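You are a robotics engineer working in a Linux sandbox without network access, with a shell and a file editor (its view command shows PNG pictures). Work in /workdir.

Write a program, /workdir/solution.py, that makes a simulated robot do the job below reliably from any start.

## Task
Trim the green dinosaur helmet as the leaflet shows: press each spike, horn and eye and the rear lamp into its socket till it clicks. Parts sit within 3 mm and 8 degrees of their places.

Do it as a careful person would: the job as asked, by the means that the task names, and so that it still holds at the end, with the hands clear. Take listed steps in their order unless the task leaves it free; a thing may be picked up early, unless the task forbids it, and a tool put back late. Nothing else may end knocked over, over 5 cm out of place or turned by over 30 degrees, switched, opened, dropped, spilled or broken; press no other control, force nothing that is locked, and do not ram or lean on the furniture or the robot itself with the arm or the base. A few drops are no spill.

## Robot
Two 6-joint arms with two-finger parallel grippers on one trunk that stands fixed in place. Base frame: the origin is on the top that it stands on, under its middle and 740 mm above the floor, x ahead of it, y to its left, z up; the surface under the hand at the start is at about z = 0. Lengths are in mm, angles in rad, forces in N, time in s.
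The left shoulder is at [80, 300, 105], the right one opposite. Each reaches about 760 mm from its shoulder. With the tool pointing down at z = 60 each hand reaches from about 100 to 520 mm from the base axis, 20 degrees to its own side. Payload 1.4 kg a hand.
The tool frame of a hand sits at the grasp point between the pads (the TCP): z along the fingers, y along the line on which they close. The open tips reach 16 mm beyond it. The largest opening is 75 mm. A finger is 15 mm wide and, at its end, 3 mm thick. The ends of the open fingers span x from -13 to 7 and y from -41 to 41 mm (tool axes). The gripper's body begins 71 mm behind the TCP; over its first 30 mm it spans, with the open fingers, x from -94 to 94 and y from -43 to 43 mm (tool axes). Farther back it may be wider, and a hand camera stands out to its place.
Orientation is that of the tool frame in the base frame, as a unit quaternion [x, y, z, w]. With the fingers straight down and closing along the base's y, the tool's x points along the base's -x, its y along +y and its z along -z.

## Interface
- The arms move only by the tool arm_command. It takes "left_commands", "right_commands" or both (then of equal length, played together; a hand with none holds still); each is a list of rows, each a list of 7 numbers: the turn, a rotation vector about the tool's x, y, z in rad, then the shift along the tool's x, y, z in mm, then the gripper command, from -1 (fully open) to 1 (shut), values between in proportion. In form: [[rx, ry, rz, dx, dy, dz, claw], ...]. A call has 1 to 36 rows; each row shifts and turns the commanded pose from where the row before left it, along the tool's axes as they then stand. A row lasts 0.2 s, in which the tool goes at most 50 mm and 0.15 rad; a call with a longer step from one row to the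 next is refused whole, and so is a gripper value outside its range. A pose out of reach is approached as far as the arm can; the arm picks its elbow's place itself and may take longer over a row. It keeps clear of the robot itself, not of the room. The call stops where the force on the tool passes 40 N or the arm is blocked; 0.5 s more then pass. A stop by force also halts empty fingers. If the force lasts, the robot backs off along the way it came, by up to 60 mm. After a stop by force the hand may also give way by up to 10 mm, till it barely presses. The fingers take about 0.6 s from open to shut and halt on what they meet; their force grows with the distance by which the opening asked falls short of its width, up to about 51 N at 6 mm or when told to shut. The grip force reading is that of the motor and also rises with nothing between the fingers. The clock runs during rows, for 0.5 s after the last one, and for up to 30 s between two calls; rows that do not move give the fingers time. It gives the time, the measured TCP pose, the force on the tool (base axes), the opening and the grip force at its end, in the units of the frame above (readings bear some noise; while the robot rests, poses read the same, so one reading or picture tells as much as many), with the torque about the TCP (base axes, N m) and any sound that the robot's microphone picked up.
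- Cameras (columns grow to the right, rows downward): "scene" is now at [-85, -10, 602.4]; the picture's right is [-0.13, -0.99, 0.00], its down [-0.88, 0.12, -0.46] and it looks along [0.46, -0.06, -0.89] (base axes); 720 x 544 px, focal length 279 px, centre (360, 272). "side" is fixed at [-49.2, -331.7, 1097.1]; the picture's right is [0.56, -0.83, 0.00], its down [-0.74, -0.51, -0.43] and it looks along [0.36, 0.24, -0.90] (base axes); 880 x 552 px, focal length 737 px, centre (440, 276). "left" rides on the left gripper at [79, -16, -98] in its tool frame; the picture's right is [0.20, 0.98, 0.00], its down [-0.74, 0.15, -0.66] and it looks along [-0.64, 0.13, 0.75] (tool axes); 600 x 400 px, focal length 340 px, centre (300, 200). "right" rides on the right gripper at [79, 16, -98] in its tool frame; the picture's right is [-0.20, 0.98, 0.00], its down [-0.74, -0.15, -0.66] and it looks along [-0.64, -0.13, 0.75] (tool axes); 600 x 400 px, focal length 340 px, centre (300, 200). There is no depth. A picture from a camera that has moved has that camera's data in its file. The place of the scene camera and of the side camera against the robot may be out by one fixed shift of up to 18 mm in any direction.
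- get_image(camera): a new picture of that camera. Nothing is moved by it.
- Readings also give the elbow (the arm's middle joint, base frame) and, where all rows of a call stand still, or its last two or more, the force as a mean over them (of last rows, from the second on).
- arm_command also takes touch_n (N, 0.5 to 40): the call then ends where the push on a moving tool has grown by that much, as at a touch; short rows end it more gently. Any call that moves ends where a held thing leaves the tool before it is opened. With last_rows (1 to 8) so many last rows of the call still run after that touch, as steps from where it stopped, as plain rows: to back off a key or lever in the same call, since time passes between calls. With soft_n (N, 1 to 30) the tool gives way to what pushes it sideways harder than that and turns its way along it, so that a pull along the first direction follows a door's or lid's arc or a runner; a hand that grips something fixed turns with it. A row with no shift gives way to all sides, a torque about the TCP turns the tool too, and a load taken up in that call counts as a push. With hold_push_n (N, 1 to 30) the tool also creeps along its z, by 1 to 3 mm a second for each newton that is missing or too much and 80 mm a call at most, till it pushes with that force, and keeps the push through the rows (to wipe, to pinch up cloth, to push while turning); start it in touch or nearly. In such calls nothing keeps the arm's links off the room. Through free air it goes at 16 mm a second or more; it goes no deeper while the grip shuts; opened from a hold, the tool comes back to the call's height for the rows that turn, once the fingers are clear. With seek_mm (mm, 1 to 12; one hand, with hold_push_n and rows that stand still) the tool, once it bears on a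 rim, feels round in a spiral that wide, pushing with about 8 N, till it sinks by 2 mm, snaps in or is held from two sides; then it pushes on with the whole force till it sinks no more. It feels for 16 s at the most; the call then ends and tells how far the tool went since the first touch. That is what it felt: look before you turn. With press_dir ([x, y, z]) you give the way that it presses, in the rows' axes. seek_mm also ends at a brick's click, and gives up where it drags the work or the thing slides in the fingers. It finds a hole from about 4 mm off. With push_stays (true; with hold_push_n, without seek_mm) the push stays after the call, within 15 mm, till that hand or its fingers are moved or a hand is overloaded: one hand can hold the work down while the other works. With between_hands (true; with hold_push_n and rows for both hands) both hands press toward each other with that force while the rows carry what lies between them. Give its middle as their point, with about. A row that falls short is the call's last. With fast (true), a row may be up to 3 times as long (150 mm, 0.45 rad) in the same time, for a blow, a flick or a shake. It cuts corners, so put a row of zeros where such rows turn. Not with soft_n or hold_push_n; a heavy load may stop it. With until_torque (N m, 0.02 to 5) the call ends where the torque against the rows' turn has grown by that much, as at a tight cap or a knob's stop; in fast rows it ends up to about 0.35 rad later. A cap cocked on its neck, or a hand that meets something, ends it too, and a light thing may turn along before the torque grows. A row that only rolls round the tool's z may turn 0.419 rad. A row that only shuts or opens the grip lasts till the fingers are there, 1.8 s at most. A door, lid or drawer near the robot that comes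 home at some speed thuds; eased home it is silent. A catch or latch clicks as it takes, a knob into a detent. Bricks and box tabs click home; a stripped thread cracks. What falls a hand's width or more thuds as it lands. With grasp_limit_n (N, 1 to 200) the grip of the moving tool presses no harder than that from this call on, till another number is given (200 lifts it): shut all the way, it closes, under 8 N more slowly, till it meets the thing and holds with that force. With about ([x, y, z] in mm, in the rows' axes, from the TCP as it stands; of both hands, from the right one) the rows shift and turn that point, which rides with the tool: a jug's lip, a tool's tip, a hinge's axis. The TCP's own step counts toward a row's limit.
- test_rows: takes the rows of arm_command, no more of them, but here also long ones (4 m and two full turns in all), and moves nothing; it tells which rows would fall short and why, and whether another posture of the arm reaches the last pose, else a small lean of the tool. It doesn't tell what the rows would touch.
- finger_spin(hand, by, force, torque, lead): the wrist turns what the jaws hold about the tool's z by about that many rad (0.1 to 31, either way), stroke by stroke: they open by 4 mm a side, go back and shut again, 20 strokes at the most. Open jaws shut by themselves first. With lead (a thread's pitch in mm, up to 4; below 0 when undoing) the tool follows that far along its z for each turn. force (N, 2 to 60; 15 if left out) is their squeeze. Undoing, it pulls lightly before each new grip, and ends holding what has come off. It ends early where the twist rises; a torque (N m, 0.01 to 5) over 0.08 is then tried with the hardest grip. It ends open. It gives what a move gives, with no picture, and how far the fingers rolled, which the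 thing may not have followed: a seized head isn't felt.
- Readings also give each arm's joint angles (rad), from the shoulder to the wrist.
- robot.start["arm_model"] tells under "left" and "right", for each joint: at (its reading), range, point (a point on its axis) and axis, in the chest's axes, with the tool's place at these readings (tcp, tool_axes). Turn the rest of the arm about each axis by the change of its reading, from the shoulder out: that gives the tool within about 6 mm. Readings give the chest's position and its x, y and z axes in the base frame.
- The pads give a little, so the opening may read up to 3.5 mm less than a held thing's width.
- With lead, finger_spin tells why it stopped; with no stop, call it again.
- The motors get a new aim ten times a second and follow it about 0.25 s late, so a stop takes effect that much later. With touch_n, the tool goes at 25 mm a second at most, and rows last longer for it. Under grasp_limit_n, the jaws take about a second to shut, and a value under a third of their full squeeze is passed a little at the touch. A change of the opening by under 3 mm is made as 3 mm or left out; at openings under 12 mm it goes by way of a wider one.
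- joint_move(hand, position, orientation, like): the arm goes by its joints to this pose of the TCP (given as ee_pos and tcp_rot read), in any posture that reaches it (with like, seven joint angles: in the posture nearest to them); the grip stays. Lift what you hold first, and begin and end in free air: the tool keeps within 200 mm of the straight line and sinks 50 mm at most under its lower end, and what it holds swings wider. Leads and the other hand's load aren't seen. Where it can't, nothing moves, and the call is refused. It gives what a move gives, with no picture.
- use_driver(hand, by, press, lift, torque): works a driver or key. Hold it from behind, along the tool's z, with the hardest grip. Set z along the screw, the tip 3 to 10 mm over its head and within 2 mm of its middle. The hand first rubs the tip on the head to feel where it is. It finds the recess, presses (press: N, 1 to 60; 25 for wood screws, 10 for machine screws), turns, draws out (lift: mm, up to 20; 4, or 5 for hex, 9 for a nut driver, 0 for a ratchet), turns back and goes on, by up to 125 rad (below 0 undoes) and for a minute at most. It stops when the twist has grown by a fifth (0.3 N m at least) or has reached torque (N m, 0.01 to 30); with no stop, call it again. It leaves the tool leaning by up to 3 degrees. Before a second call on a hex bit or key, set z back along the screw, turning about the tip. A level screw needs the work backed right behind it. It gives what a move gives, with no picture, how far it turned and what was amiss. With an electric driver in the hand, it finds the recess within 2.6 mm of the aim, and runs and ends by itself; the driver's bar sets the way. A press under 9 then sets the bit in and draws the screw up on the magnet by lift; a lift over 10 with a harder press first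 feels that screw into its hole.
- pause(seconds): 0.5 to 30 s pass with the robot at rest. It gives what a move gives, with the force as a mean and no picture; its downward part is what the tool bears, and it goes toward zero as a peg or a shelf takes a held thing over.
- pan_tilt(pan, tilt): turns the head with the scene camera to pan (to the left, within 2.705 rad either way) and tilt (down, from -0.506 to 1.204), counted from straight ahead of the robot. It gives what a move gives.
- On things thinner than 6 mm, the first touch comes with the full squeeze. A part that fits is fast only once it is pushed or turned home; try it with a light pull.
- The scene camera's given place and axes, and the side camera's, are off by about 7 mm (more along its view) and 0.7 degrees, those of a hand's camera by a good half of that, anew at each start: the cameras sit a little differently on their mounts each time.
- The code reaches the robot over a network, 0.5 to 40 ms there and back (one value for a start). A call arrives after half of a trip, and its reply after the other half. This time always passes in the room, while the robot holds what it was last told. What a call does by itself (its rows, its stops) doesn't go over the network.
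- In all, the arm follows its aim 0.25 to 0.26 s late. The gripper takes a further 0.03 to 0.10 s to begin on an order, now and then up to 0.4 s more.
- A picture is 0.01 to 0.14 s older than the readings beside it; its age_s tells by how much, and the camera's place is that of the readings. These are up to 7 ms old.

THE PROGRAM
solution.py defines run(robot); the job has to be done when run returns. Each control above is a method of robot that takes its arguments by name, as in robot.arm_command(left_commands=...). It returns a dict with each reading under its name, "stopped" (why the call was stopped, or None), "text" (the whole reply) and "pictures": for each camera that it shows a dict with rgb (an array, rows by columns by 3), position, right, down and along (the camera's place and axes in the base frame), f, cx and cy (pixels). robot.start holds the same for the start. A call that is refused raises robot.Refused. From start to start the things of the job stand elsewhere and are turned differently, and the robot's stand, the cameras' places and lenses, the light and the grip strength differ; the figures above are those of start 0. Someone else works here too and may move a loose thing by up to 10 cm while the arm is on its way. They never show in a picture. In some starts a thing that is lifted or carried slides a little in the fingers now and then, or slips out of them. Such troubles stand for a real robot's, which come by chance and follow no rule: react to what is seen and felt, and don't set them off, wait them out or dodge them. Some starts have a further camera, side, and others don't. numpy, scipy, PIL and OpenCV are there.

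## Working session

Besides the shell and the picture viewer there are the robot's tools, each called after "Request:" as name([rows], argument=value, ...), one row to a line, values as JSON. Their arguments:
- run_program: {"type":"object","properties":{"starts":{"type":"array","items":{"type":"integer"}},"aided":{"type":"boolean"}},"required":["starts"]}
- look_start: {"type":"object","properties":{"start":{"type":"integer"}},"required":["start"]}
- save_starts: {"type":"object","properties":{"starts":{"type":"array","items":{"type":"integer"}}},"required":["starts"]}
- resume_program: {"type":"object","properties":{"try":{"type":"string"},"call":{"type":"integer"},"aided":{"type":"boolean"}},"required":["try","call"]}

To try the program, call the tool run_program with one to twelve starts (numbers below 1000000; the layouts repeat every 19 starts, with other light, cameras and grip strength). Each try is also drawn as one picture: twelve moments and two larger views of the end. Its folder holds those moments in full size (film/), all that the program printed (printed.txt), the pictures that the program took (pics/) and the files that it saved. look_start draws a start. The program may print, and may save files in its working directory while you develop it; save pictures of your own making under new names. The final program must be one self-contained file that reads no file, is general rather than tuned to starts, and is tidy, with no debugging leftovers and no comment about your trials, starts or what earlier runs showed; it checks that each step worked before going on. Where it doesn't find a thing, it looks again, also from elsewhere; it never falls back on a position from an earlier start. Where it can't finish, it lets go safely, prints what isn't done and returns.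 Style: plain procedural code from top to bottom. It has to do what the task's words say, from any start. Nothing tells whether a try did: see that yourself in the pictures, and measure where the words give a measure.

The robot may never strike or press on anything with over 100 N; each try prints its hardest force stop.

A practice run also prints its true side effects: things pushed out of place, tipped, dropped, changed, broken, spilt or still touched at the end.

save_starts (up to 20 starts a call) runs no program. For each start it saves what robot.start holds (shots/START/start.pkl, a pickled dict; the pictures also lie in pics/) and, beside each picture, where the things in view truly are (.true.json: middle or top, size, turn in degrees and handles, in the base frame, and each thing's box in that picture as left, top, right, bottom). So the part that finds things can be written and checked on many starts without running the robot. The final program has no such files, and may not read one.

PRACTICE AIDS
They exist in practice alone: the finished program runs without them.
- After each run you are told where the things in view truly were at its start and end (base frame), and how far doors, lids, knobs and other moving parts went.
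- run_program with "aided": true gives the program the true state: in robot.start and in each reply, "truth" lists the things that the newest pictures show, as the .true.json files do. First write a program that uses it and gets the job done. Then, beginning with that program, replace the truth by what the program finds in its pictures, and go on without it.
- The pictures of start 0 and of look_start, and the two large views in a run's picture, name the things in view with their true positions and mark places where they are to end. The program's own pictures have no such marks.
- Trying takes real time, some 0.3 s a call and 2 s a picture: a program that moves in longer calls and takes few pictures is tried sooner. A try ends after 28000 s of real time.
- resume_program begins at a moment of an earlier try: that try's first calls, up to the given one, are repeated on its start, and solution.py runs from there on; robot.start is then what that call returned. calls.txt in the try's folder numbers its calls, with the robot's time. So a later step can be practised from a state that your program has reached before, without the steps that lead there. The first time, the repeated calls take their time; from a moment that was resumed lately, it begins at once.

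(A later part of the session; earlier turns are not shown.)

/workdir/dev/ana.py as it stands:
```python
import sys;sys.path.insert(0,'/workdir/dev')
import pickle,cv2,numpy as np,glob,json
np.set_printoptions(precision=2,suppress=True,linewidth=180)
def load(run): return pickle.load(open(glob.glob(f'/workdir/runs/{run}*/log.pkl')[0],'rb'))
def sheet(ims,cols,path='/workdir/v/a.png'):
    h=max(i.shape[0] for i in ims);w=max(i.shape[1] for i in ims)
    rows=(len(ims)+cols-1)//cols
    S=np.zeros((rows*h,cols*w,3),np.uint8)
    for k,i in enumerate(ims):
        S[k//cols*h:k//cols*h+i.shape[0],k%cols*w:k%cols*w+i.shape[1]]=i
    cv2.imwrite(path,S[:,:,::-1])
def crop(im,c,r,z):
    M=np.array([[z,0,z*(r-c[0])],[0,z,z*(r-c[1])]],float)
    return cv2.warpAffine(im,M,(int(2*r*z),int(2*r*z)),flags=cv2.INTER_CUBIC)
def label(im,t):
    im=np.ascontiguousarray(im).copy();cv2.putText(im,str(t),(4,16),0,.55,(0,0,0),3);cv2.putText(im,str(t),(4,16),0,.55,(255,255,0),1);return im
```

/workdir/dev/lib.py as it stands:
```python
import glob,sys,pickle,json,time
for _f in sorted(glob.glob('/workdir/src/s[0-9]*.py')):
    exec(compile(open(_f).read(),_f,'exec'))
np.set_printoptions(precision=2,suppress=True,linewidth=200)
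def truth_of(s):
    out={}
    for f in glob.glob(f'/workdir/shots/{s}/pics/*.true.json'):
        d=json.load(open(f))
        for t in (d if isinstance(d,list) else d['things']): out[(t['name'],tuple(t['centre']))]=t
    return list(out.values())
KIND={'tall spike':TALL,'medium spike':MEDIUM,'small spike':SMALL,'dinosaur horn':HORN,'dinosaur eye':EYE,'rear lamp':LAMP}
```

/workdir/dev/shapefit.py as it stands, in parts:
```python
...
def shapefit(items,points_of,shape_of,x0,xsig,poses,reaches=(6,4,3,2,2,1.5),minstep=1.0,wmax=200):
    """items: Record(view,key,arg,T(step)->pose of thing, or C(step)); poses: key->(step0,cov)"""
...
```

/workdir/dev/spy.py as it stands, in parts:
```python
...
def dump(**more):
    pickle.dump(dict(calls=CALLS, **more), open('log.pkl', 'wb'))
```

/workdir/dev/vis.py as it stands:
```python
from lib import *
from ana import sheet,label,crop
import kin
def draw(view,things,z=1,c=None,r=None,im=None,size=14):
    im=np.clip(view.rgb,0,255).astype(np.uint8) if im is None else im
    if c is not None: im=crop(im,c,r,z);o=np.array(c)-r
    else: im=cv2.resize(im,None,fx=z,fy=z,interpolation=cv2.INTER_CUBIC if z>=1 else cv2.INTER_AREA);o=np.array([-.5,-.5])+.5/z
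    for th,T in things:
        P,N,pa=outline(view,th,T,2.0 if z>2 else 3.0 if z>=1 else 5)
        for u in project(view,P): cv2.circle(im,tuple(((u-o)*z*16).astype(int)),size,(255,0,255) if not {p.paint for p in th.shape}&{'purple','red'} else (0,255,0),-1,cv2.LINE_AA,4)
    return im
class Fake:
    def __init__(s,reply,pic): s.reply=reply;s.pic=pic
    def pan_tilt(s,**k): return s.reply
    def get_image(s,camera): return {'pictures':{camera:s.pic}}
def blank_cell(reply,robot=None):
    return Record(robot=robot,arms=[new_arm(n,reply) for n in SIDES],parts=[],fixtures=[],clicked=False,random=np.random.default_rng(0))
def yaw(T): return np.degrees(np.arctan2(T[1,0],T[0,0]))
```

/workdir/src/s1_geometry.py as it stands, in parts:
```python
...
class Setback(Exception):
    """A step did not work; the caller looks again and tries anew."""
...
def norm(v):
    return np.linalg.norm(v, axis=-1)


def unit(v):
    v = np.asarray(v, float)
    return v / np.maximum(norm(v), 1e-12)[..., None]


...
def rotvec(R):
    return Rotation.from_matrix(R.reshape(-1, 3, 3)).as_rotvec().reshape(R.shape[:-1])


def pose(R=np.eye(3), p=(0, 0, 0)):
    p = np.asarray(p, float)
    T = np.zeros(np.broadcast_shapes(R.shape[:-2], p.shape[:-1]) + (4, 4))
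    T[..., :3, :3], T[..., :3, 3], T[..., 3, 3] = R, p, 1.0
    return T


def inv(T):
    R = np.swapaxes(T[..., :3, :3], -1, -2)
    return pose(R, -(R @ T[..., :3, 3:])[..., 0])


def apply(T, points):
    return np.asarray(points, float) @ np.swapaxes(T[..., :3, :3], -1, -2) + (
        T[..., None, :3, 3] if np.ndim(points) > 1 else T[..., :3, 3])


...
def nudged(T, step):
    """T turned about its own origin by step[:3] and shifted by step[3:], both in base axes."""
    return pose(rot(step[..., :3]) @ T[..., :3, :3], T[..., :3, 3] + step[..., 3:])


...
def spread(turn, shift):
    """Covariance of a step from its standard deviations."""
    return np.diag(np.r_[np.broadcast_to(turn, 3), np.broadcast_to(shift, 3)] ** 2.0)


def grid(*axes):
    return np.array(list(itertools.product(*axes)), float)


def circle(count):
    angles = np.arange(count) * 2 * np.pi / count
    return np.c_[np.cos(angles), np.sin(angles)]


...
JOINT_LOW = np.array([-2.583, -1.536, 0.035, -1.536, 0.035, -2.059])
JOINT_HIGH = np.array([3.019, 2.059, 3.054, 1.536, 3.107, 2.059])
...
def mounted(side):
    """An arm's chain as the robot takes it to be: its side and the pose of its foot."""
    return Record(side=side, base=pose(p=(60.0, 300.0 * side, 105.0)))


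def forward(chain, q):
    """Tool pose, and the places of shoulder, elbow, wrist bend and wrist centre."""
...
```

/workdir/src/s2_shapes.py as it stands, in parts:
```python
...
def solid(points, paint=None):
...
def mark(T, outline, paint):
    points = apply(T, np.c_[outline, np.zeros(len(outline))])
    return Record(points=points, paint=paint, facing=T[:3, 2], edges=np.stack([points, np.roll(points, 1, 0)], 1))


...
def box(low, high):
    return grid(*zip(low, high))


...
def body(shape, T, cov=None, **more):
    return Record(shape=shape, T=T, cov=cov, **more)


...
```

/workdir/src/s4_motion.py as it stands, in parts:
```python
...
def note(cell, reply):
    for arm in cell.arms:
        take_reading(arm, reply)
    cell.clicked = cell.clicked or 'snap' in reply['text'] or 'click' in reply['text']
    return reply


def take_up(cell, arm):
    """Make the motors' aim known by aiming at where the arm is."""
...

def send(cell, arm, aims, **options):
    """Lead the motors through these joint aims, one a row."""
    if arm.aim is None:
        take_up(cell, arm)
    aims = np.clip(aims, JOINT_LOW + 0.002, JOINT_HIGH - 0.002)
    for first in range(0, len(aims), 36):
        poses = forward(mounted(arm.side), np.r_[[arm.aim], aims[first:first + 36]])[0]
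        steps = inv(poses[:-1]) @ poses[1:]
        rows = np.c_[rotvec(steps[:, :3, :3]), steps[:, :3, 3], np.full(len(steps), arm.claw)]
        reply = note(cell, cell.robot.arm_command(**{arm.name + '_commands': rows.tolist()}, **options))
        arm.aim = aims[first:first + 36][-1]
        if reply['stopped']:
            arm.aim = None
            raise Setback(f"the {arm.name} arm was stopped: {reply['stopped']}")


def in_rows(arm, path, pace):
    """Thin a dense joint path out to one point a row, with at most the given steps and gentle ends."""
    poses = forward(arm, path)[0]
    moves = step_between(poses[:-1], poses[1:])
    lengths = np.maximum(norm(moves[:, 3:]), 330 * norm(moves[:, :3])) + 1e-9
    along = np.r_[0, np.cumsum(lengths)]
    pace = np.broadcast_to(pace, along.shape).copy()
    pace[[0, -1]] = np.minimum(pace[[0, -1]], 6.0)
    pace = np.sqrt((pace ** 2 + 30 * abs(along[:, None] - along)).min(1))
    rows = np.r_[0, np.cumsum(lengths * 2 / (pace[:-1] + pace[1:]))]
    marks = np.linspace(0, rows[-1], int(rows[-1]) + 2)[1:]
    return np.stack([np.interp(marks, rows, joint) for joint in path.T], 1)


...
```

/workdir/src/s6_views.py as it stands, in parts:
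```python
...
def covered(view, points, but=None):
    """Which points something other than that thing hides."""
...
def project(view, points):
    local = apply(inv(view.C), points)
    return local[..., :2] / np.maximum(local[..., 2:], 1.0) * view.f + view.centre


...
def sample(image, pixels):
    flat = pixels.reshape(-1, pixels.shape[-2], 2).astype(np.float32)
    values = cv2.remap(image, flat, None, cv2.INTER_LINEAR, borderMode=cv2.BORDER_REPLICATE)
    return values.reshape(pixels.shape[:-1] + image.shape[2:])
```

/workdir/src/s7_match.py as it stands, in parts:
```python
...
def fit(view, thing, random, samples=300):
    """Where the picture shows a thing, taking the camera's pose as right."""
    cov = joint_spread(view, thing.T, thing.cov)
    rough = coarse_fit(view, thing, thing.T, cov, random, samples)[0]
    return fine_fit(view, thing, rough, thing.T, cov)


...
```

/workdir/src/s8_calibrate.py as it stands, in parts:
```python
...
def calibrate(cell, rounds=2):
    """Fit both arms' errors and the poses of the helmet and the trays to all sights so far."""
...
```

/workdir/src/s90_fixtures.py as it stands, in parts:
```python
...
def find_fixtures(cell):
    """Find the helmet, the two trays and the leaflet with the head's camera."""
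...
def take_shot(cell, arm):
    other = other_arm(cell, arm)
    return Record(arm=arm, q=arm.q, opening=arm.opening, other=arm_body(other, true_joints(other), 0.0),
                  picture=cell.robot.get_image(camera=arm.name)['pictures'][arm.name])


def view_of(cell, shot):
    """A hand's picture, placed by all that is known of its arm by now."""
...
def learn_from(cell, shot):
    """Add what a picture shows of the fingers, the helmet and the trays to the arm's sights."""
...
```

Request:
run_program(starts=[1,5,11,13,16,18], aided=true)

```text
start 1: the program ran to its end; ended at 275 s after 119 calls; force stops 0; side effects: none; picture: runs/010_start1/film.png
truly, at the start (base frame, mm): small spike middle [190.0, 186.0, 6.0], turned 51.0 degrees; tall spike middle [408.0, 80.0, 33.0], turned -90.0 degrees; tall spike middle [333.0, -460.0, 33.0], turned -90.0 degrees; medium spike middle [397.0, 315.0, 6.0], turned 51.0 degrees; small spike middle [384.0, -267.0, 6.0], turned -121.0 degrees; dinosaur horn middle [456.0, 112.0, 25.0], turned -53.0 degrees; dinosaur horn middle [391.0, -546.0, 9.0], turned -179.0 degrees; dinosaur eye middle [542.0, -12.0, 16.0], turned 165.0 degrees; dinosaur eye middle [263.0, -559.0, 16.0], turned -43.0 degrees; rear lamp middle [115.0, -43.0, 15.0], turned -65.0 degrees; dinosaur helmet middle [370.0, -120.0, 78.0], turned -90.0 degrees; leaflet middle [630.0, -371.0, 133.0], turned -92.0 degrees
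truly, at the end (base frame, mm): small spike middle [190.0, 186.0, 6.0], turned 51.0 degrees; medium spike middle [131.0, -372.0, 6.0], turned 68.0 degrees; tall spike middle [408.0, 80.0, 33.0], turned -90.0 degrees; tall spike middle [333.0, -460.0, 33.0], turned -90.0 degrees; medium spike middle [397.0, 315.0, 6.0], turned 51.0 degrees; small spike middle [384.0, -267.0, 6.0], turned -121.0 degrees; dinosaur horn middle [456.0, 112.0, 25.0], turned -53.0 degrees; dinosaur horn middle [391.0, -546.0, 9.0], turned -179.0 degrees; dinosaur eye middle [542.0, -12.0, 16.0], turned 165.0 degrees; dinosaur eye middle [263.0, -559.0, 16.0], turned -43.0 degrees; rear lamp middle [115.0, -43.0, 15.0], turned -65.0 degrees; leaflet middle [630.0, -371.0, 133.0], turned -92.0 degrees; dinosaur helmet middle [370.0, -120.0, 78.0], turned -90.0 degrees
helmet [ 366.15 -121.39    1.84] [18, 19] 115
real 261 sim 275 33

start 5: the program crashed; ended at 187 s after 83 calls; force stops 0; side effects: none; picture: runs/010_start5/film.png
truly, at the start (base frame, mm): small spike middle [310.0, 223.0, 6.0], turned -3.0 degrees; medium spike middle [211.0, -497.0, 6.0], turned 103.0 degrees; tall spike middle [408.0, 30.0, 33.0], turned -90.0 degrees; tall spike middle [333.0, -510.0, 33.0], turned -90.0 degrees; medium spike middle [229.0, -23.0, 6.0], turned 34.0 degrees; small spike middle [320.0, -562.0, 6.0], turned 164.0 degrees; dinosaur horn middle [561.0, 71.0, 25.0], turned 164.0 degrees; dinosaur horn middle [287.0, -422.0, 25.0], turned -169.0 degrees; dinosaur eye middle [210.0, 182.0, 16.0], turned -12.0 degrees; dinosaur eye middle [354.0, -303.0, 16.0], turned -92.0 degrees; rear lamp middle [595.0, 173.0, 15.0], turned -23.0 degrees; dinosaur helmet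 middle [370.0, -170.0, 78.0], turned -90.0 degrees; leaflet middle [639.0, -413.0, 133.0], turned -94.0 degrees
truly, at the end (base frame, mm): small spike middle [310.0, 223.0, 6.0], turned -3.0 degrees; medium spike middle [211.0, -497.0, 6.0], turned 103.0 degrees; tall spike middle [408.0, 30.0, 33.0], turned -90.0 degrees; tall spike middle [333.0, -510.0, 33.0], turned -90.0 degrees; medium spike middle [229.0, -23.0, 6.0], turned 34.0 degrees; small spike middle [320.0, -562.0, 6.0], turned 164.0 degrees; dinosaur horn middle [561.0, 71.0, 25.0], turned 164.0 degrees; dinosaur horn middle [287.0, -422.0, 25.0], turned -169.0 degrees; dinosaur eye middle [210.0, 182.0, 16.0], turned -12.0 degrees; dinosaur eye middle [354.0, -303.0, 16.0], turned -92.0 degrees; rear lamp middle [595.0, 173.0, 15.0], turned -23.0 degrees; leaflet middle [639.0, -413.0, 133.0], turned -94.0 degrees; dinosaur helmet middle [370.0, -170.0, 78.0], turned -90.0 degrees
helmet [ 360.9  -168.57    1.73] [16, 21] 119
real 184 sim 187 15
Traceback (most recent call last):
  File "solution.py", line 1287, in run
    try: arm.claw = -0.6; travel(cell, arm, goal)
                          ~~~~~~^^^^^^^^^^^^^^^^^
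  File "solution.py", line 635, in travel
    follow(cell, arm, np.r_[leaving, path], np.clip(1.3 * gaps, 9.0, 42.0))
    ~~~~~~^^^^^^^^^^^^^^^^^^^^^^^^^^^^^^^^^^^^^^^^^^^^^^^^^^^^^^^^^^^^^^^^^
  File "solution.py", line 571, in follow
    send(cell, arm, aims)
    ~~~~^^^^^^^^^^^^^^^^^
  File "solution.py", line 539, in send
    reply = note(cell, cell.robot.arm_command(**{arm.name + '_commands': rows.tolist()}, **options))
                       ~~~~~~~~~~~~~~~~~~~~~~^^^^^^^^^^^^^^^^^^^^^^^^^^^^^^^^^^^^^^^^^^^^^^^^^^^^^^
  File "solution.py", line 1254, in f
    r = getattr(s.r, n)(**k)
Refused: row 1 steps farther than a row can; nothing moved

start 11: the program crashed; ended at 180 s after 90 calls; force stops 0; side effects: none; picture: runs/010_start11/film.png
truly, at the start (base frame, mm): small spike middle [180.0, 35.0, 6.0], turned -38.0 degrees; medium spike middle [406.0, -313.0, 6.0], turned -144.0 degrees; tall spike middle [358.0, 30.0, 33.0], turned -90.0 degrees; tall spike middle [283.0, -510.0, 33.0], turned -90.0 degrees; medium spike middle [450.0, 113.0, 6.0], turned 100.0 degrees; small spike middle [348.0, -614.0, 6.0], turned -165.0 degrees; dinosaur horn middle [319.0, -22.0, 25.0], turned 122.0 degrees; dinosaur horn middle [141.0, -286.0, 25.0], turned -152.0 degrees; dinosaur eye middle [219.0, 230.0, 16.0], turned -64.0 degrees; dinosaur eye middle [222.0, -593.0, 16.0], turned 54.0 degrees; rear lamp middle [256.0, -30.0, 11.0], turned -2.0 degrees; dinosaur helmet middle [320.0, -170.0, 78.0], turned -90.0 degrees; leaflet middle [593.0, -465.0, 133.0], turned -96.0 degrees
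truly, at the end (base frame, mm): small spike middle [180.0, 35.0, 6.0], turned -38.0 degrees; medium spike middle [406.0, -313.0, 6.0], turned -144.0 degrees; tall spike middle [358.0, 30.0, 33.0], turned -90.0 degrees; tall spike middle [283.0, -510.0, 33.0], turned -90.0 degrees; medium spike middle [450.0, 113.0, 6.0], turned 100.0 degrees; small spike middle [348.0, -614.0, 6.0], turned -165.0 degrees; dinosaur horn middle [319.0, -22.0, 25.0], turned 122.0 degrees; dinosaur horn middle [141.0, -286.0, 25.0], turned -152.0 degrees; dinosaur eye middle [219.0, 230.0, 16.0], turned -64.0 degrees; dinosaur eye middle [222.0, -593.0, 16.0], turned 54.0 degrees; rear lamp middle [256.0, -30.0, 11.0], turned -2.0 degrees; dinosaur helmet middle [320.0, -170.0, 78.0], turned -90.0 degrees; leaflet middle [593.0, -465.0, 133.0], turned -96.0 degrees
helmet [ 314.04 -168.87    2.07] [18, 17] 107
real 185 sim 180 21
Traceback (most recent call last):
  File "solution.py", line 1287, in run
    try: arm.claw = -0.6; travel(cell, arm, goal)
                          ~~~~~~^^^^^^^^^^^^^^^^^
  File "solution.py", line 635, in travel
    follow(cell, arm, np.r_[leaving, path], np.clip(1.3 * gaps, 9.0, 42.0))
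    ~~~~~~^^^^^^^^^^^^^^^^^^^^^^^^^^^^^^^^^^^^^^^^^^^^^^^^^^^^^^^^^^^^^^^^^
  File "solution.py", line 571, in follow
    send(cell, arm, aims)
    ~~~~^^^^^^^^^^^^^^^^^
  File "solution.py", line 539, in send
    reply = note(cell, cell.robot.arm_command(**{arm.name + '_commands': rows.tolist()}, **options))
                       ~~~~~~~~~~~~~~~~~~~~~~^^^^^^^^^^^^^^^^^^^^^^^^^^^^^^^^^^^^^^^^^^^^^^^^^^^^^^
  File "solution.py", line 1254, in f
    r = getattr(s.r, n)(**k)
Refused: row 10 steps farther than a row can; nothing moved

start 13: the program ran to its end; ended at 269 s after 119 calls; force stops 0; side effects: none; picture: runs/010_start13/film.png
truly, at the start (base frame, mm): small spike middle [190.0, 58.0, 6.0], turned 55.0 degrees; medium spike middle [472.0, -539.0, 6.0], turned -167.0 degrees; tall spike middle [408.0, 80.0, 33.0], turned -90.0 degrees; tall spike middle [333.0, -460.0, 33.0], turned -90.0 degrees; medium spike middle [206.0, 202.0, 6.0], turned 58.0 degrees; small spike middle [479.0, -427.0, 6.0], turned 8.0 degrees; dinosaur horn middle [392.0, 304.0, 9.0], turned -180.0 degrees; dinosaur horn middle [358.0, -267.0, 9.0], turned 122.0 degrees; dinosaur eye middle [461.0, 181.0, 16.0], turned -29.0 degrees; dinosaur eye middle [333.0, -255.0, 16.0], turned -99.0 degrees; rear lamp middle [121.0, 99.0, 15.0], turned 3.0 degrees; dinosaur helmet middle [370.0, -120.0, 78.0], turned -90.0 degrees; leaflet middle [651.0, -454.0, 133.0], turned -99.0 degrees
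truly, at the end (base frame, mm): small spike middle [190.0, 58.0, 6.0], turned 55.0 degrees; medium spike middle [472.0, -539.0, 6.0], turned -167.0 degrees; tall spike middle [408.0, 80.0, 33.0], turned -90.0 degrees; tall spike middle [333.0, -460.0, 33.0], turned -90.0 degrees; medium spike middle [206.0, 202.0, 6.0], turned 58.0 degrees; small spike middle [479.0, -427.0, 6.0], turned 8.0 degrees; dinosaur horn middle [392.0, 304.0, 9.0], turned -180.0 degrees; dinosaur horn middle [358.0, -267.0, 9.0], turned 122.0 degrees; dinosaur eye middle [461.0, 181.0, 16.0], turned -29.0 degrees; dinosaur eye middle [333.0, -255.0, 16.0], turned -99.0 degrees; rear lamp middle [121.0, 99.0, 15.0], turned 3.0 degrees; leaflet middle [651.0, -454.0, 133.0], turned -99.0 degrees; dinosaur helmet middle [370.0, -120.0, 78.0], turned -90.0 degrees
helmet [ 369.47 -115.66    1.5 ] [18, 20] 121
real 258 sim 269 33

start 16: the program ran to its end; ended at 269 s after 118 calls; force stops 0; side effects: none; picture: runs/010_start16/film.png
truly, at the start (base frame, mm): small spike middle [209.0, 134.0, 6.0], turned -128.0 degrees; medium spike middle [271.0, -317.0, 6.0], turned -157.0 degrees; tall spike middle [408.0, 30.0, 33.0], turned -90.0 degrees; tall spike middle [333.0, -510.0, 33.0], turned -90.0 degrees; medium spike middle [485.0, 249.0, 6.0], turned -34.0 degrees; small spike middle [479.0, -360.0, 6.0], turned -140.0 degrees; dinosaur horn middle [245.0, 155.0, 9.0], turned 88.0 degrees; dinosaur horn middle [195.0, -514.0, 25.0], turned 8.0 degrees; dinosaur eye middle [254.0, 21.0, 16.0], turned -57.0 degrees; dinosaur eye middle [492.0, -525.0, 16.0], turned -35.0 degrees; rear lamp middle [529.0, 154.0, 15.0], turned 102.0 degrees; dinosaur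 helmet middle [370.0, -170.0, 78.0], turned -90.0 degrees; leaflet middle [629.0, -449.0, 133.0], turned -93.0 degrees
truly, at the end (base frame, mm): small spike middle [209.0, 134.0, 6.0], turned -128.0 degrees; medium spike middle [271.0, -317.0, 6.0], turned -157.0 degrees; tall spike middle [408.0, 30.0, 33.0], turned -90.0 degrees; tall spike middle [333.0, -510.0, 33.0], turned -90.0 degrees; medium spike middle [485.0, 249.0, 6.0], turned -34.0 degrees; small spike middle [479.0, -360.0, 6.0], turned -140.0 degrees; dinosaur horn middle [245.0, 155.0, 9.0], turned 88.0 degrees; dinosaur horn middle [195.0, -514.0, 25.0], turned 8.0 degrees; dinosaur eye middle [254.0, 21.0, 16.0], turned -57.0 degrees; dinosaur eye middle [492.0, -525.0, 16.0], turned -35.0 degrees; rear lamp middle [529.0, 154.0, 15.0], turned 102.0 degrees; leaflet middle [629.0, -449.0, 133.0], turned -93.0 degrees; dinosaur helmet middle [370.0, -170.0, 78.0], turned -90.0 degrees
helmet [ 370.32 -175.39    1.56] [19, 19] 115
real 261 sim 269 33

start 18: the program crashed; ended at 271 s after 112 calls; force stops 0; side effects: none; picture: runs/010_start18/film.png
truly, at the start (base frame, mm): small spike middle [139.0, 110.0, 6.0], turned 84.0 degrees; medium spike middle [467.0, -388.0, 6.0], turned -95.0 degrees; tall spike middle [408.0, -20.0, 33.0], turned -90.0 degrees; tall spike middle [333.0, -560.0, 33.0], turned -90.0 degrees; medium spike middle [256.0, 59.0, 6.0], turned 32.0 degrees; small spike middle [245.0, -611.0, 6.0], turned -170.0 degrees; dinosaur horn middle [482.0, 202.0, 25.0], turned 7.0 degrees; dinosaur horn middle [207.0, -274.0, 25.0], turned 91.0 degrees; dinosaur eye middle [491.0, 61.0, 16.0], turned 3.0 degrees; dinosaur eye middle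 [376.0, -355.0, 16.0], turned -106.0 degrees; rear lamp middle [170.0, 46.0, 15.0], turned 41.0 degrees; dinosaur helmet middle [370.0, -220.0, 78.0], turned -90.0 degrees; leaflet middle [618.0, -536.0, 133.0], turned -89.0 degrees
truly, at the end (base frame, mm): small spike middle [139.0, 110.0, 6.0], turned 84.0 degrees; medium spike middle [467.0, -388.0, 6.0], turned -95.0 degrees; tall spike middle [408.0, -20.0, 33.0], turned -90.0 degrees; tall spike middle [333.0, -560.0, 33.0], turned -90.0 degrees; medium spike middle [256.0, 59.0, 6.0], turned 32.0 degrees; small spike middle [245.0, -611.0, 6.0], turned -170.0 degrees; dinosaur horn middle [482.0, 202.0, 25.0], turned 7.0 degrees; dinosaur horn middle [207.0, -274.0, 25.0], turned 91.0 degrees; dinosaur eye middle [491.0, 61.0, 16.0], turned 3.0 degrees; dinosaur eye middle [376.0, -355.0, 16.0], turned -106.0 degrees; rear lamp middle [170.0, 46.0, 15.0], turned 41.0 degrees; dinosaur helmet middle [370.0, -220.0, 78.0], turned -90.0 degrees
helmet [ 369.33 -219.9     1.51] [16, 18] 117
real 250 sim 271 29
Traceback (most recent call last):
  File "solution.py", line 1287, in run
    try: arm.claw = -0.6; travel(cell, arm, goal)
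                          ~~~~~~^^^^^^^^^^^^^^^^^
  File "solution.py", line 635, in travel
    follow(cell, arm, np.r_[leaving, path], np.clip(1.3 * gaps, 9.0, 42.0))
    ~~~~~~^^^^^^^^^^^^^^^^^^^^^^^^^^^^^^^^^^^^^^^^^^^^^^^^^^^^^^^^^^^^^^^^^
  File "solution.py", line 571, in follow
    send(cell, arm, aims)
    ~~~~^^^^^^^^^^^^^^^^^
  File "solution.py", line 539, in send
    reply = note(cell, cell.robot.arm_command(**{arm.name + '_commands': rows.tolist()}, **options))
                       ~~~~~~~~~~~~~~~~~~~~~~^^^^^^^^^^^^^^^^^^^^^^^^^^^^^^^^^^^^^^^^^^^^^^^^^^^^^^
  File "solution.py", line 1254, in f
    r = getattr(s.r, n)(**k)
Refused: row 13 steps farther than a row can; nothing moved
```

```bash
cd /workdir/dev; cat > replay.py <<'EOF'
from vis import *
def load_run(run,s):
    D=pickle.load(open(f'/workdir/runs/{run}_start{s}/log.pkl','rb'));return D
def pic_of(r):
    (c,p),=r['pictures'].items();return c,{**p,'rgb':cv2.imdecode(p['rgb'],1)}
if __name__=='__main__':
  for s in (5,11,18):
    D=load_run('010',s);r=[r for n,k,r in D['calls'] if 'time' in r][-1]
    print(s,r['left_joint angles'],r['right_joint angles'],r['right_ee_pos'])
EOF
OMP_NUM_THREADS=1 python replay.py
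```

```text
5 [0.557, -0.635, 0.0, 2.299, 1.141, 1.468, -0.168] [-0.604, -0.34, 0.0, 1.525, 0.942, 1.555, 0.012] [323.0, -477.1, 337.2]
11 [-0.611, -0.344, 0.0, 1.532, 1.056, 1.581, 0.019] [0.138, 0.279, 0.0, 1.641, 1.208, 1.976, 1.55] [406.4, -277.4, 87.5]
18 [-0.611, -0.349, 0.0, 1.546, 1.025, 1.585, -0.017] [0.555, -0.272, 0.0, 2.178, 1.381, 1.953, 1.358] [204.0, -236.8, 95.1]
```

```bash
cd /workdir/dev; cat > ed.py <<'EOF'
def sub(f,a,b):
    f=f if f.startswith('/') else '/workdir/src/'+f
    s=open(f).read(); assert s.count(a)>=1,(f,a); open(f,'w').write(s.replace(a,b))
def cut(f,a,b,new):
    f=f if f.startswith('/') else '/workdir/src/'+f
    s=open(f).read();i=s.index(a);j=s.index(b,i+1) if b else len(s);open(f,'w').write(s[:i]+new+s[j:])
EOF
python - <<'EOF'
from ed import *
cut('s4_motion.py','def send(','def in_rows','''def send(cell, arm, aims, **options):
    """Lead the motors through these joint aims, one a row; a step that is too long for a row is split."""
    if arm.aim is None:
        take_up(cell, arm)
    aims = np.r_[[arm.aim], np.clip(aims, JOINT_LOW + 0.002, JOINT_HIGH - 0.002)]
    while True:
        poses = forward(mounted(arm.side), aims)[0]
        steps = inv(poses[:-1]) @ poses[1:]
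        rows = np.c_[rotvec(steps[:, :3, :3]), steps[:, :3, 3], np.full(len(steps), arm.claw)]
        long = np.flatnonzero((norm(rows[:, :3]) > 0.147) | (norm(rows[:, 3:6]) > 49))
        if not len(long):
            break
        aims = np.insert(aims, long + 1, (aims[long] + aims[long + 1]) / 2, axis=0)
    for first in range(0, len(rows), 36):
        reply = cell.robot.arm_command(**{arm.name + '_commands': rows[first:first + 36].tolist()}, **options)
        arm.aim = None if note(cell, reply)['stopped'] else aims[:first + 37][-1]
        if reply['stopped']:
            raise Setback(f"the {arm.name} arm was stopped: {reply['stopped']}")


''')
sub('s4_motion.py','330 * norm(moves','350 * norm(moves')
EOF
cat >> replay.py <<'EOF'
def rebuild(run,s,upto=None):
    """Redo the finding and the calibration from a log; gives the cell and every shot by call number."""
    D=load_run(run,s);calls=D['calls'];first=[r for n,k,r in calls if 'time' in r][0]
    cell=blank_cell(first);shots={};state=first
    for i,(n,k,r) in enumerate(calls):
        if 'time' in r: state=r;note(cell,r)
        if n!='get_image': continue
        cam,p=pic_of(r);cell.robot=Fake(state,p)
        if cam=='scene':
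            if not cell.fixtures: cell.scene=find_fixtures(cell)
            continue
        shots[i]=take_shot(cell,cell.arms[cam=='right'])
        if len(shots)<=22 and (upto is None or i<upto): learn_from(cell,shots[i])
    calibrate(cell,4);cell.robot=None
    return cell,shots,D
EOF
cat > r1.py <<'EOF'
from replay import *
for s in (1,5,11,13,16,18):
    cell,shots,D=rebuild('010',s,upto=None)
    H=cell.helmet.T;print(s,'helmet',rotvec(H[:3,:3])*57.3,H[:3,3],[ (apply(inv(H),t.T[:3,3]).round(1),(rotvec(H[:3,:3].T@t.T[:3,:3])*57.3).round(1)) for t in cell.trays])
    for a in cell.arms:
        print('  off',np.degrees(a.errors[:6]).round(1),'mount',a.errors[9:12].round(1),'base',np.degrees(a.errors[18:21]).round(1),a.errors[21:].round(1),' '.join(f"{'f' if x.thing is None else 'H' if x.thing is cell.helmet else 't'}{x.misfit:.0f}" for x in a.sights))
    pickle.dump((cell,shots,D['marks'],D['truth']),open(f'/tmp/c010_{s}.pkl','wb'))
EOF
time OMP_NUM_THREADS=1 python r1.py
```

```text
1 helmet [-0.09  0.33 -0.27] [ 366.19 -121.33    1.86] [(array([  6.7, 270.6,  -1.7]), array([-0.2, -0.4,  0.1])), (array([   7.1, -271.3,   -3.8]), array([-0. , -0.4,  0.1]))]
  off [-0.5  0.   0.   3.5 -2.  -1.7] mount [-7.5  3.5  4.4] base [ 0.2 -0.3  0.1] [16.2 -2.4 -4.1] H3 f1 H1 f1 H7 f0 H8 H18 f0 H3 t51 f0 H6 f0 t3 H5 f0 t1 f0 f0 f1
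  off [-0.1 -0.7  0.8 -0.   0.   3.1] mount [-2.5 -1.6  4.8] base [-0.3 -0.  -0. ] [ 2.6 -1.8  3.2] f0 H1 f1 H2 f1 H2 f0 H8 f0 H5 t25 f0 H2 f0 H18 f0 t3 f0 t78
5 helmet [-0.06  0.17 -0.22] [ 360.89 -168.56    1.72] [(array([ -2.1, 274.4,  -1.8]), array([-0.1, -0.3,  0.2])), (array([   8.1, -271.8,   -3.3]), array([ 0.2, -0.1, -0.1]))]
  off [ 0.4 -0.4 -0.5  0.6  0.7  3.7] mount [ 1.4 -2.  -0.3] base [ 0.1 -0.1 -0.1] [-5.1  2.7 -1.7] f0 H5 f0 H1 f1 H4 f0 H1 H7 f0 H4 t29 f0 H6 f0 f0 f1 f1
  off [ 0.3 -0.6  0.6  2.8  1.2 -0.6] mount [-3.9  2.1  5.5] base [-0.6 -0.1  0. ] [7.7 4.1 0.3] f0 H1 f0 H2 f0 H1 f0 H2 f0 H4 f0 H4 t3 f0 H3 f0 H26 f0 t5 f0 t270
11 helmet [ 0.08  0.25 -0.43] [ 314.07 -168.99    1.9 ] [(array([  3.2, 270.3,  -3.2]), array([-0.3,  0. ,  0.1])), (array([   6.1, -267.7,   -2.6]), array([-0.3, -0.3, -0.2]))]
  off [ 0.1  0.  -0.1 -3.4 -0.9 -1.2] mount [2.  1.5 0.5] base [ 0.4 -0.5 -0. ] [-13.5   0.3   2.4] f0 H6 f0 H1 f1 H3 f1 H2 H9 f0 H2 f0 H4 f0 t2 f0 f0 t299 t36 f0 t104 t8
  off [-0.3 -0.6  0.7  0.4 -0.1  1.7] mount [4.2 1.1 1.9] base [-0.2 -0.4 -0.1] [0.7 2.6 2. ] f0 H1 f0 H3 f0 H1 f0 H1 t37 f0 H2 f0 H16 f0 t5 f0 t29
13 helmet [-0.05  0.23  0.04] [ 369.51 -115.72    1.47] [(array([  2.2, 271.4,  -1.6]), array([-0. , -0.3,  0.1])), (array([   2.7, -273.9,   -2.8]), array([-0.1, -0.2, -0.3]))]
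  off [-0.4 -0.4 -0.  -0.2 -1.4 -1. ] mount [-3.6 -0.8  2.4] base [ 0.2 -0.2  0.1] [ 0.7  1.9 -1.2] f2 H3 f1 H1 f2 H5 f0 H3 H5 f0 H4 t27 f0 H3 f0 t7 f0 f0 f3 f4
  off [-0.  -0.2  0.1 -1.  -0.9  2.9] mount [2.2 0.9 0.6] base [-0.3 -0.2 -0. ] [-0.3  1.6  2.6] f0 H3 f1 H1 f0 H7 f0 H3 f0 H4 f0 H5 t11 f0 H2 f0 H12 f0 f0 t83
16 helmet [-0.01  0.19 -0.67] [ 370.29 -175.52    1.66] [(array([  1.7, 270.5,  -2.2]), array([-0.1, -0.3, -0.1])), (array([   7.7, -271.6,   -2.8]), array([-0. , -0. , -0.3]))]
  off [ 0.1 -0.3 -0.4 -1.5 -1.9  2.4] mount [-4.7 -1.6  7.2] base [ 0.1 -0.3 -0. ] [-0.7 -1.1 -2.9] f0 H3 f0 H1 f1 H4 f1 H1 H4 f0 H6 t37 f0 H3 f1 H7 H6 f0 t6 f0 f1 f1
  off [-0.1 -0.9  0.8  0.1  0.5 -2.1] mount [-5.4 -0.3  9.3] base [-0.3 -0.1 -0. ] [ 5.8 -2.1  1.8] f0 H3 f0 H1 f0 H2 f0 H2 f0 H4 t21 f0 H3 f0 H15 f0 t3 f0 t87
18 helmet [ 0.08  0.19 -0.38] [ 369.34 -219.86    1.5 ] [(array([  4.6, 268.9,  -2.5]), array([-0.2, -0.2,  0.1])), (array([   7.7, -269.6,   -1.9]), array([-0.2, -0.2, -0.1]))]
  off [ 0.3 -0.5 -0.6 -2.1 -0.5  1. ] mount [ 2.4 -0.9 -1.9] base [ 0.3 -0.1 -0.1] [-6.2  2.2 -0.7] H4 f0 H0 f0 H5 H4 H3 f0 H4 f0 H5 f0 t2 f0 f0 f0 f0 f1
  off [ 0.  -0.5  0.3  1.5  0.3  0.6] mount [-1.8 -1.5  0.7] base [-0.2 -0.1  0. ] [9.3 0.6 0.4] f0 H3 f1 H1 f1 H2 f0 H1 f0 H1 f0 H1 f0 H31 f0 t2 f0 t115
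real	0m27.685s
user	0m27.134s
sys	0m0.902s
```

```bash
cd /workdir/dev; cat > t2.py <<'EOF'
from shapefit import *
ims=[]
for s in (1,13,16):
    cell,shots,marks,truth=pickle.load(open(f'/tmp/c010_{s}.pkl','rb'))
    for t in cell.trays:
        best=None
        for i,sh in shots.items():
            v=view_of(cell,sh);P=apply(t.T,grid((-70,-37,37,70),(-100,-70,0,70,100),(18,)));n=(~covered(v,P,t)).mean()*unit(v.C[:3,3]-t.T[:3,3])[2]
            if best is None or n>best[0]: best=(n,v)
        v=best[1];g=grid(np.arange(-120,120,.5),np.arange(-90,90,.5),(18,))[:,[1,0,2]]
        ims.append(np.clip(sample(v.rgb,project(v,apply(t.T,g)).reshape(480,360,2))*1.5,0,255).astype(np.uint8))
sheet(ims[:4],4)
EOF
OMP_NUM_THREADS=1 python t2.py
```

```text
(no output)
```

View /workdir/v/a.png

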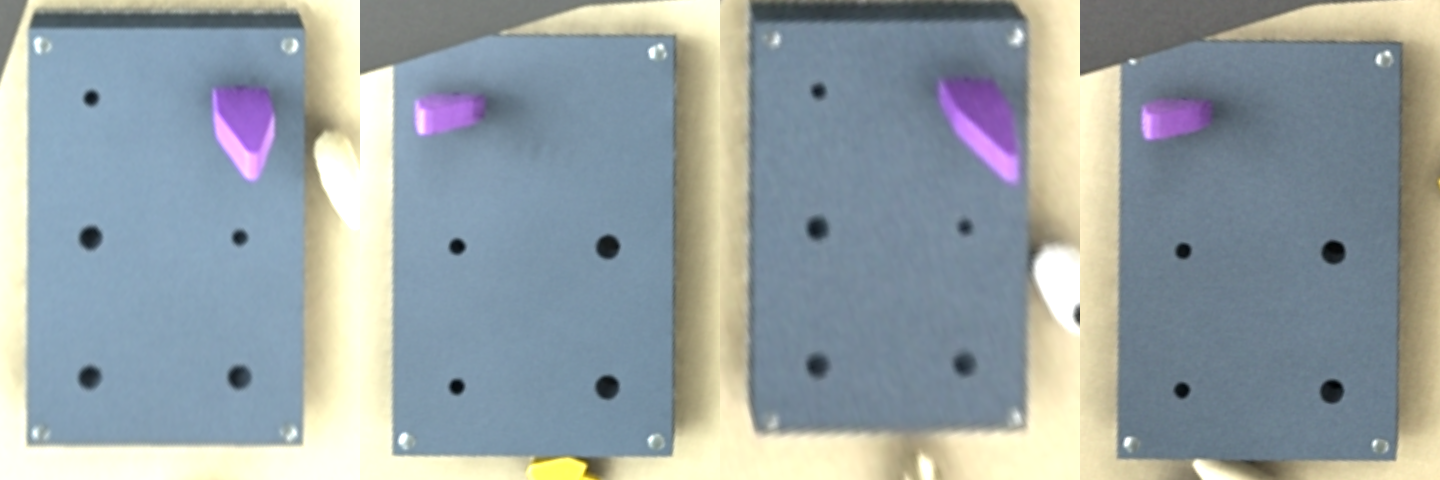

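```bash
cd /workdir/dev; cat > t3.py <<'EOF'
from shapefit import *
HO={1:[(-1,-1,0),(-1,0,1),(-1,1,1),(1,0,0),(1,1,1)],-1:[(1,0,1),(1,1,1),(-1,0,0),(-1,1,0)]}
def pts(x,sd):
    hx,hy,top,rl,rs=x
    return [box((-hx,-hy,0),(hx,hy,top))]+[np.c_[circle(16)*(rl if big else rs)+(a*37.5,b*70),np.full(16,top)] for a,b,big in HO[sd]]
def shp(x,sd):
    p=pts(x,sd);return [solid(p[0],'blue')]+[mark(pose(p=(0,0,x[2])),q[:,:2],'hole') for q in p[1:]]
items=[];poses={}
for s in (1,5,11,13,16,18):
    cell,shots,marks,truth=pickle.load(open(f'/tmp/c010_{s}.pkl','rb'))
    for t in cell.trays:
        sd=np.sign(t.T[1,3]-cell.helmet.T[1,3])
        for i,sh in list(shots.items()):
            v=view_of(cell,sh);v.blockers=[b for b in v.blockers if b[0] is not t];P=apply(t.T,grid((-70,-37,37,70),(-100,-70,0,70,100),(18,)))
            if (~covered(v,P,t)).mean()<.8 or norm(v.C[:3,3]-t.T[:3,3])>420: continue
            th=body(shp([69,104,18,6,4],sd),t.T,spread(.005,3));f=fit(v,th,cell.random,500)
            if f.score<.4: continue
            poses[s,i,sd]=(np.zeros(6),spread(.01,3));items.append(Record(view=v,key=(s,i,sd),arg=sd,T=lambda st,T=f.T:nudged(T,st)))
print(len(items))
x,sd,S=shapefit(items[::2],pts,shp,[69,104,18,6,4],[2,2,1,.5,.5],{it.key:poses[it.key] for it in items[::2]},(3,2,2,1.5,1.5))
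print(x,sd)
EOF
time OMP_NUM_THREADS=1 python t3.py
cat > p2.py <<'EOF'
from vis import *
ims={}
for s in (1,5,11,13,16,18):
    cell,shots,marks,truth=pickle.load(open(f'/tmp/c010_{s}.pkl','rb'))
    for i,t in marks:
        v=view_of(cell,shots[i]);c=project(v,np.array(t['centre']));sharp=cv2.Laplacian(cv2.GaussianBlur(v.rgb,(0,0),.7),-1).std()
        ims.setdefault(t['name'],[]).append((-sharp,label(crop(v.rgb.astype(np.uint8),c,55,2),f"{s}/{i} t{t['tilt']}")))
sheet([im for k in sorted(ims) for _,im in sorted(ims[k],key=lambda a:a[0])[:8]],8)
EOF
OMP_NUM_THREADS=1 python p2.py
```

```text
28
n 4673 median|r| 0.104 within .5: 0.92
[ 69.66 104.53  17.6    5.97   4.03] [0.05 0.07 0.1  0.04 0.04]
real	0m8.146s
user	0m7.742s
sys	0m0.396s
```

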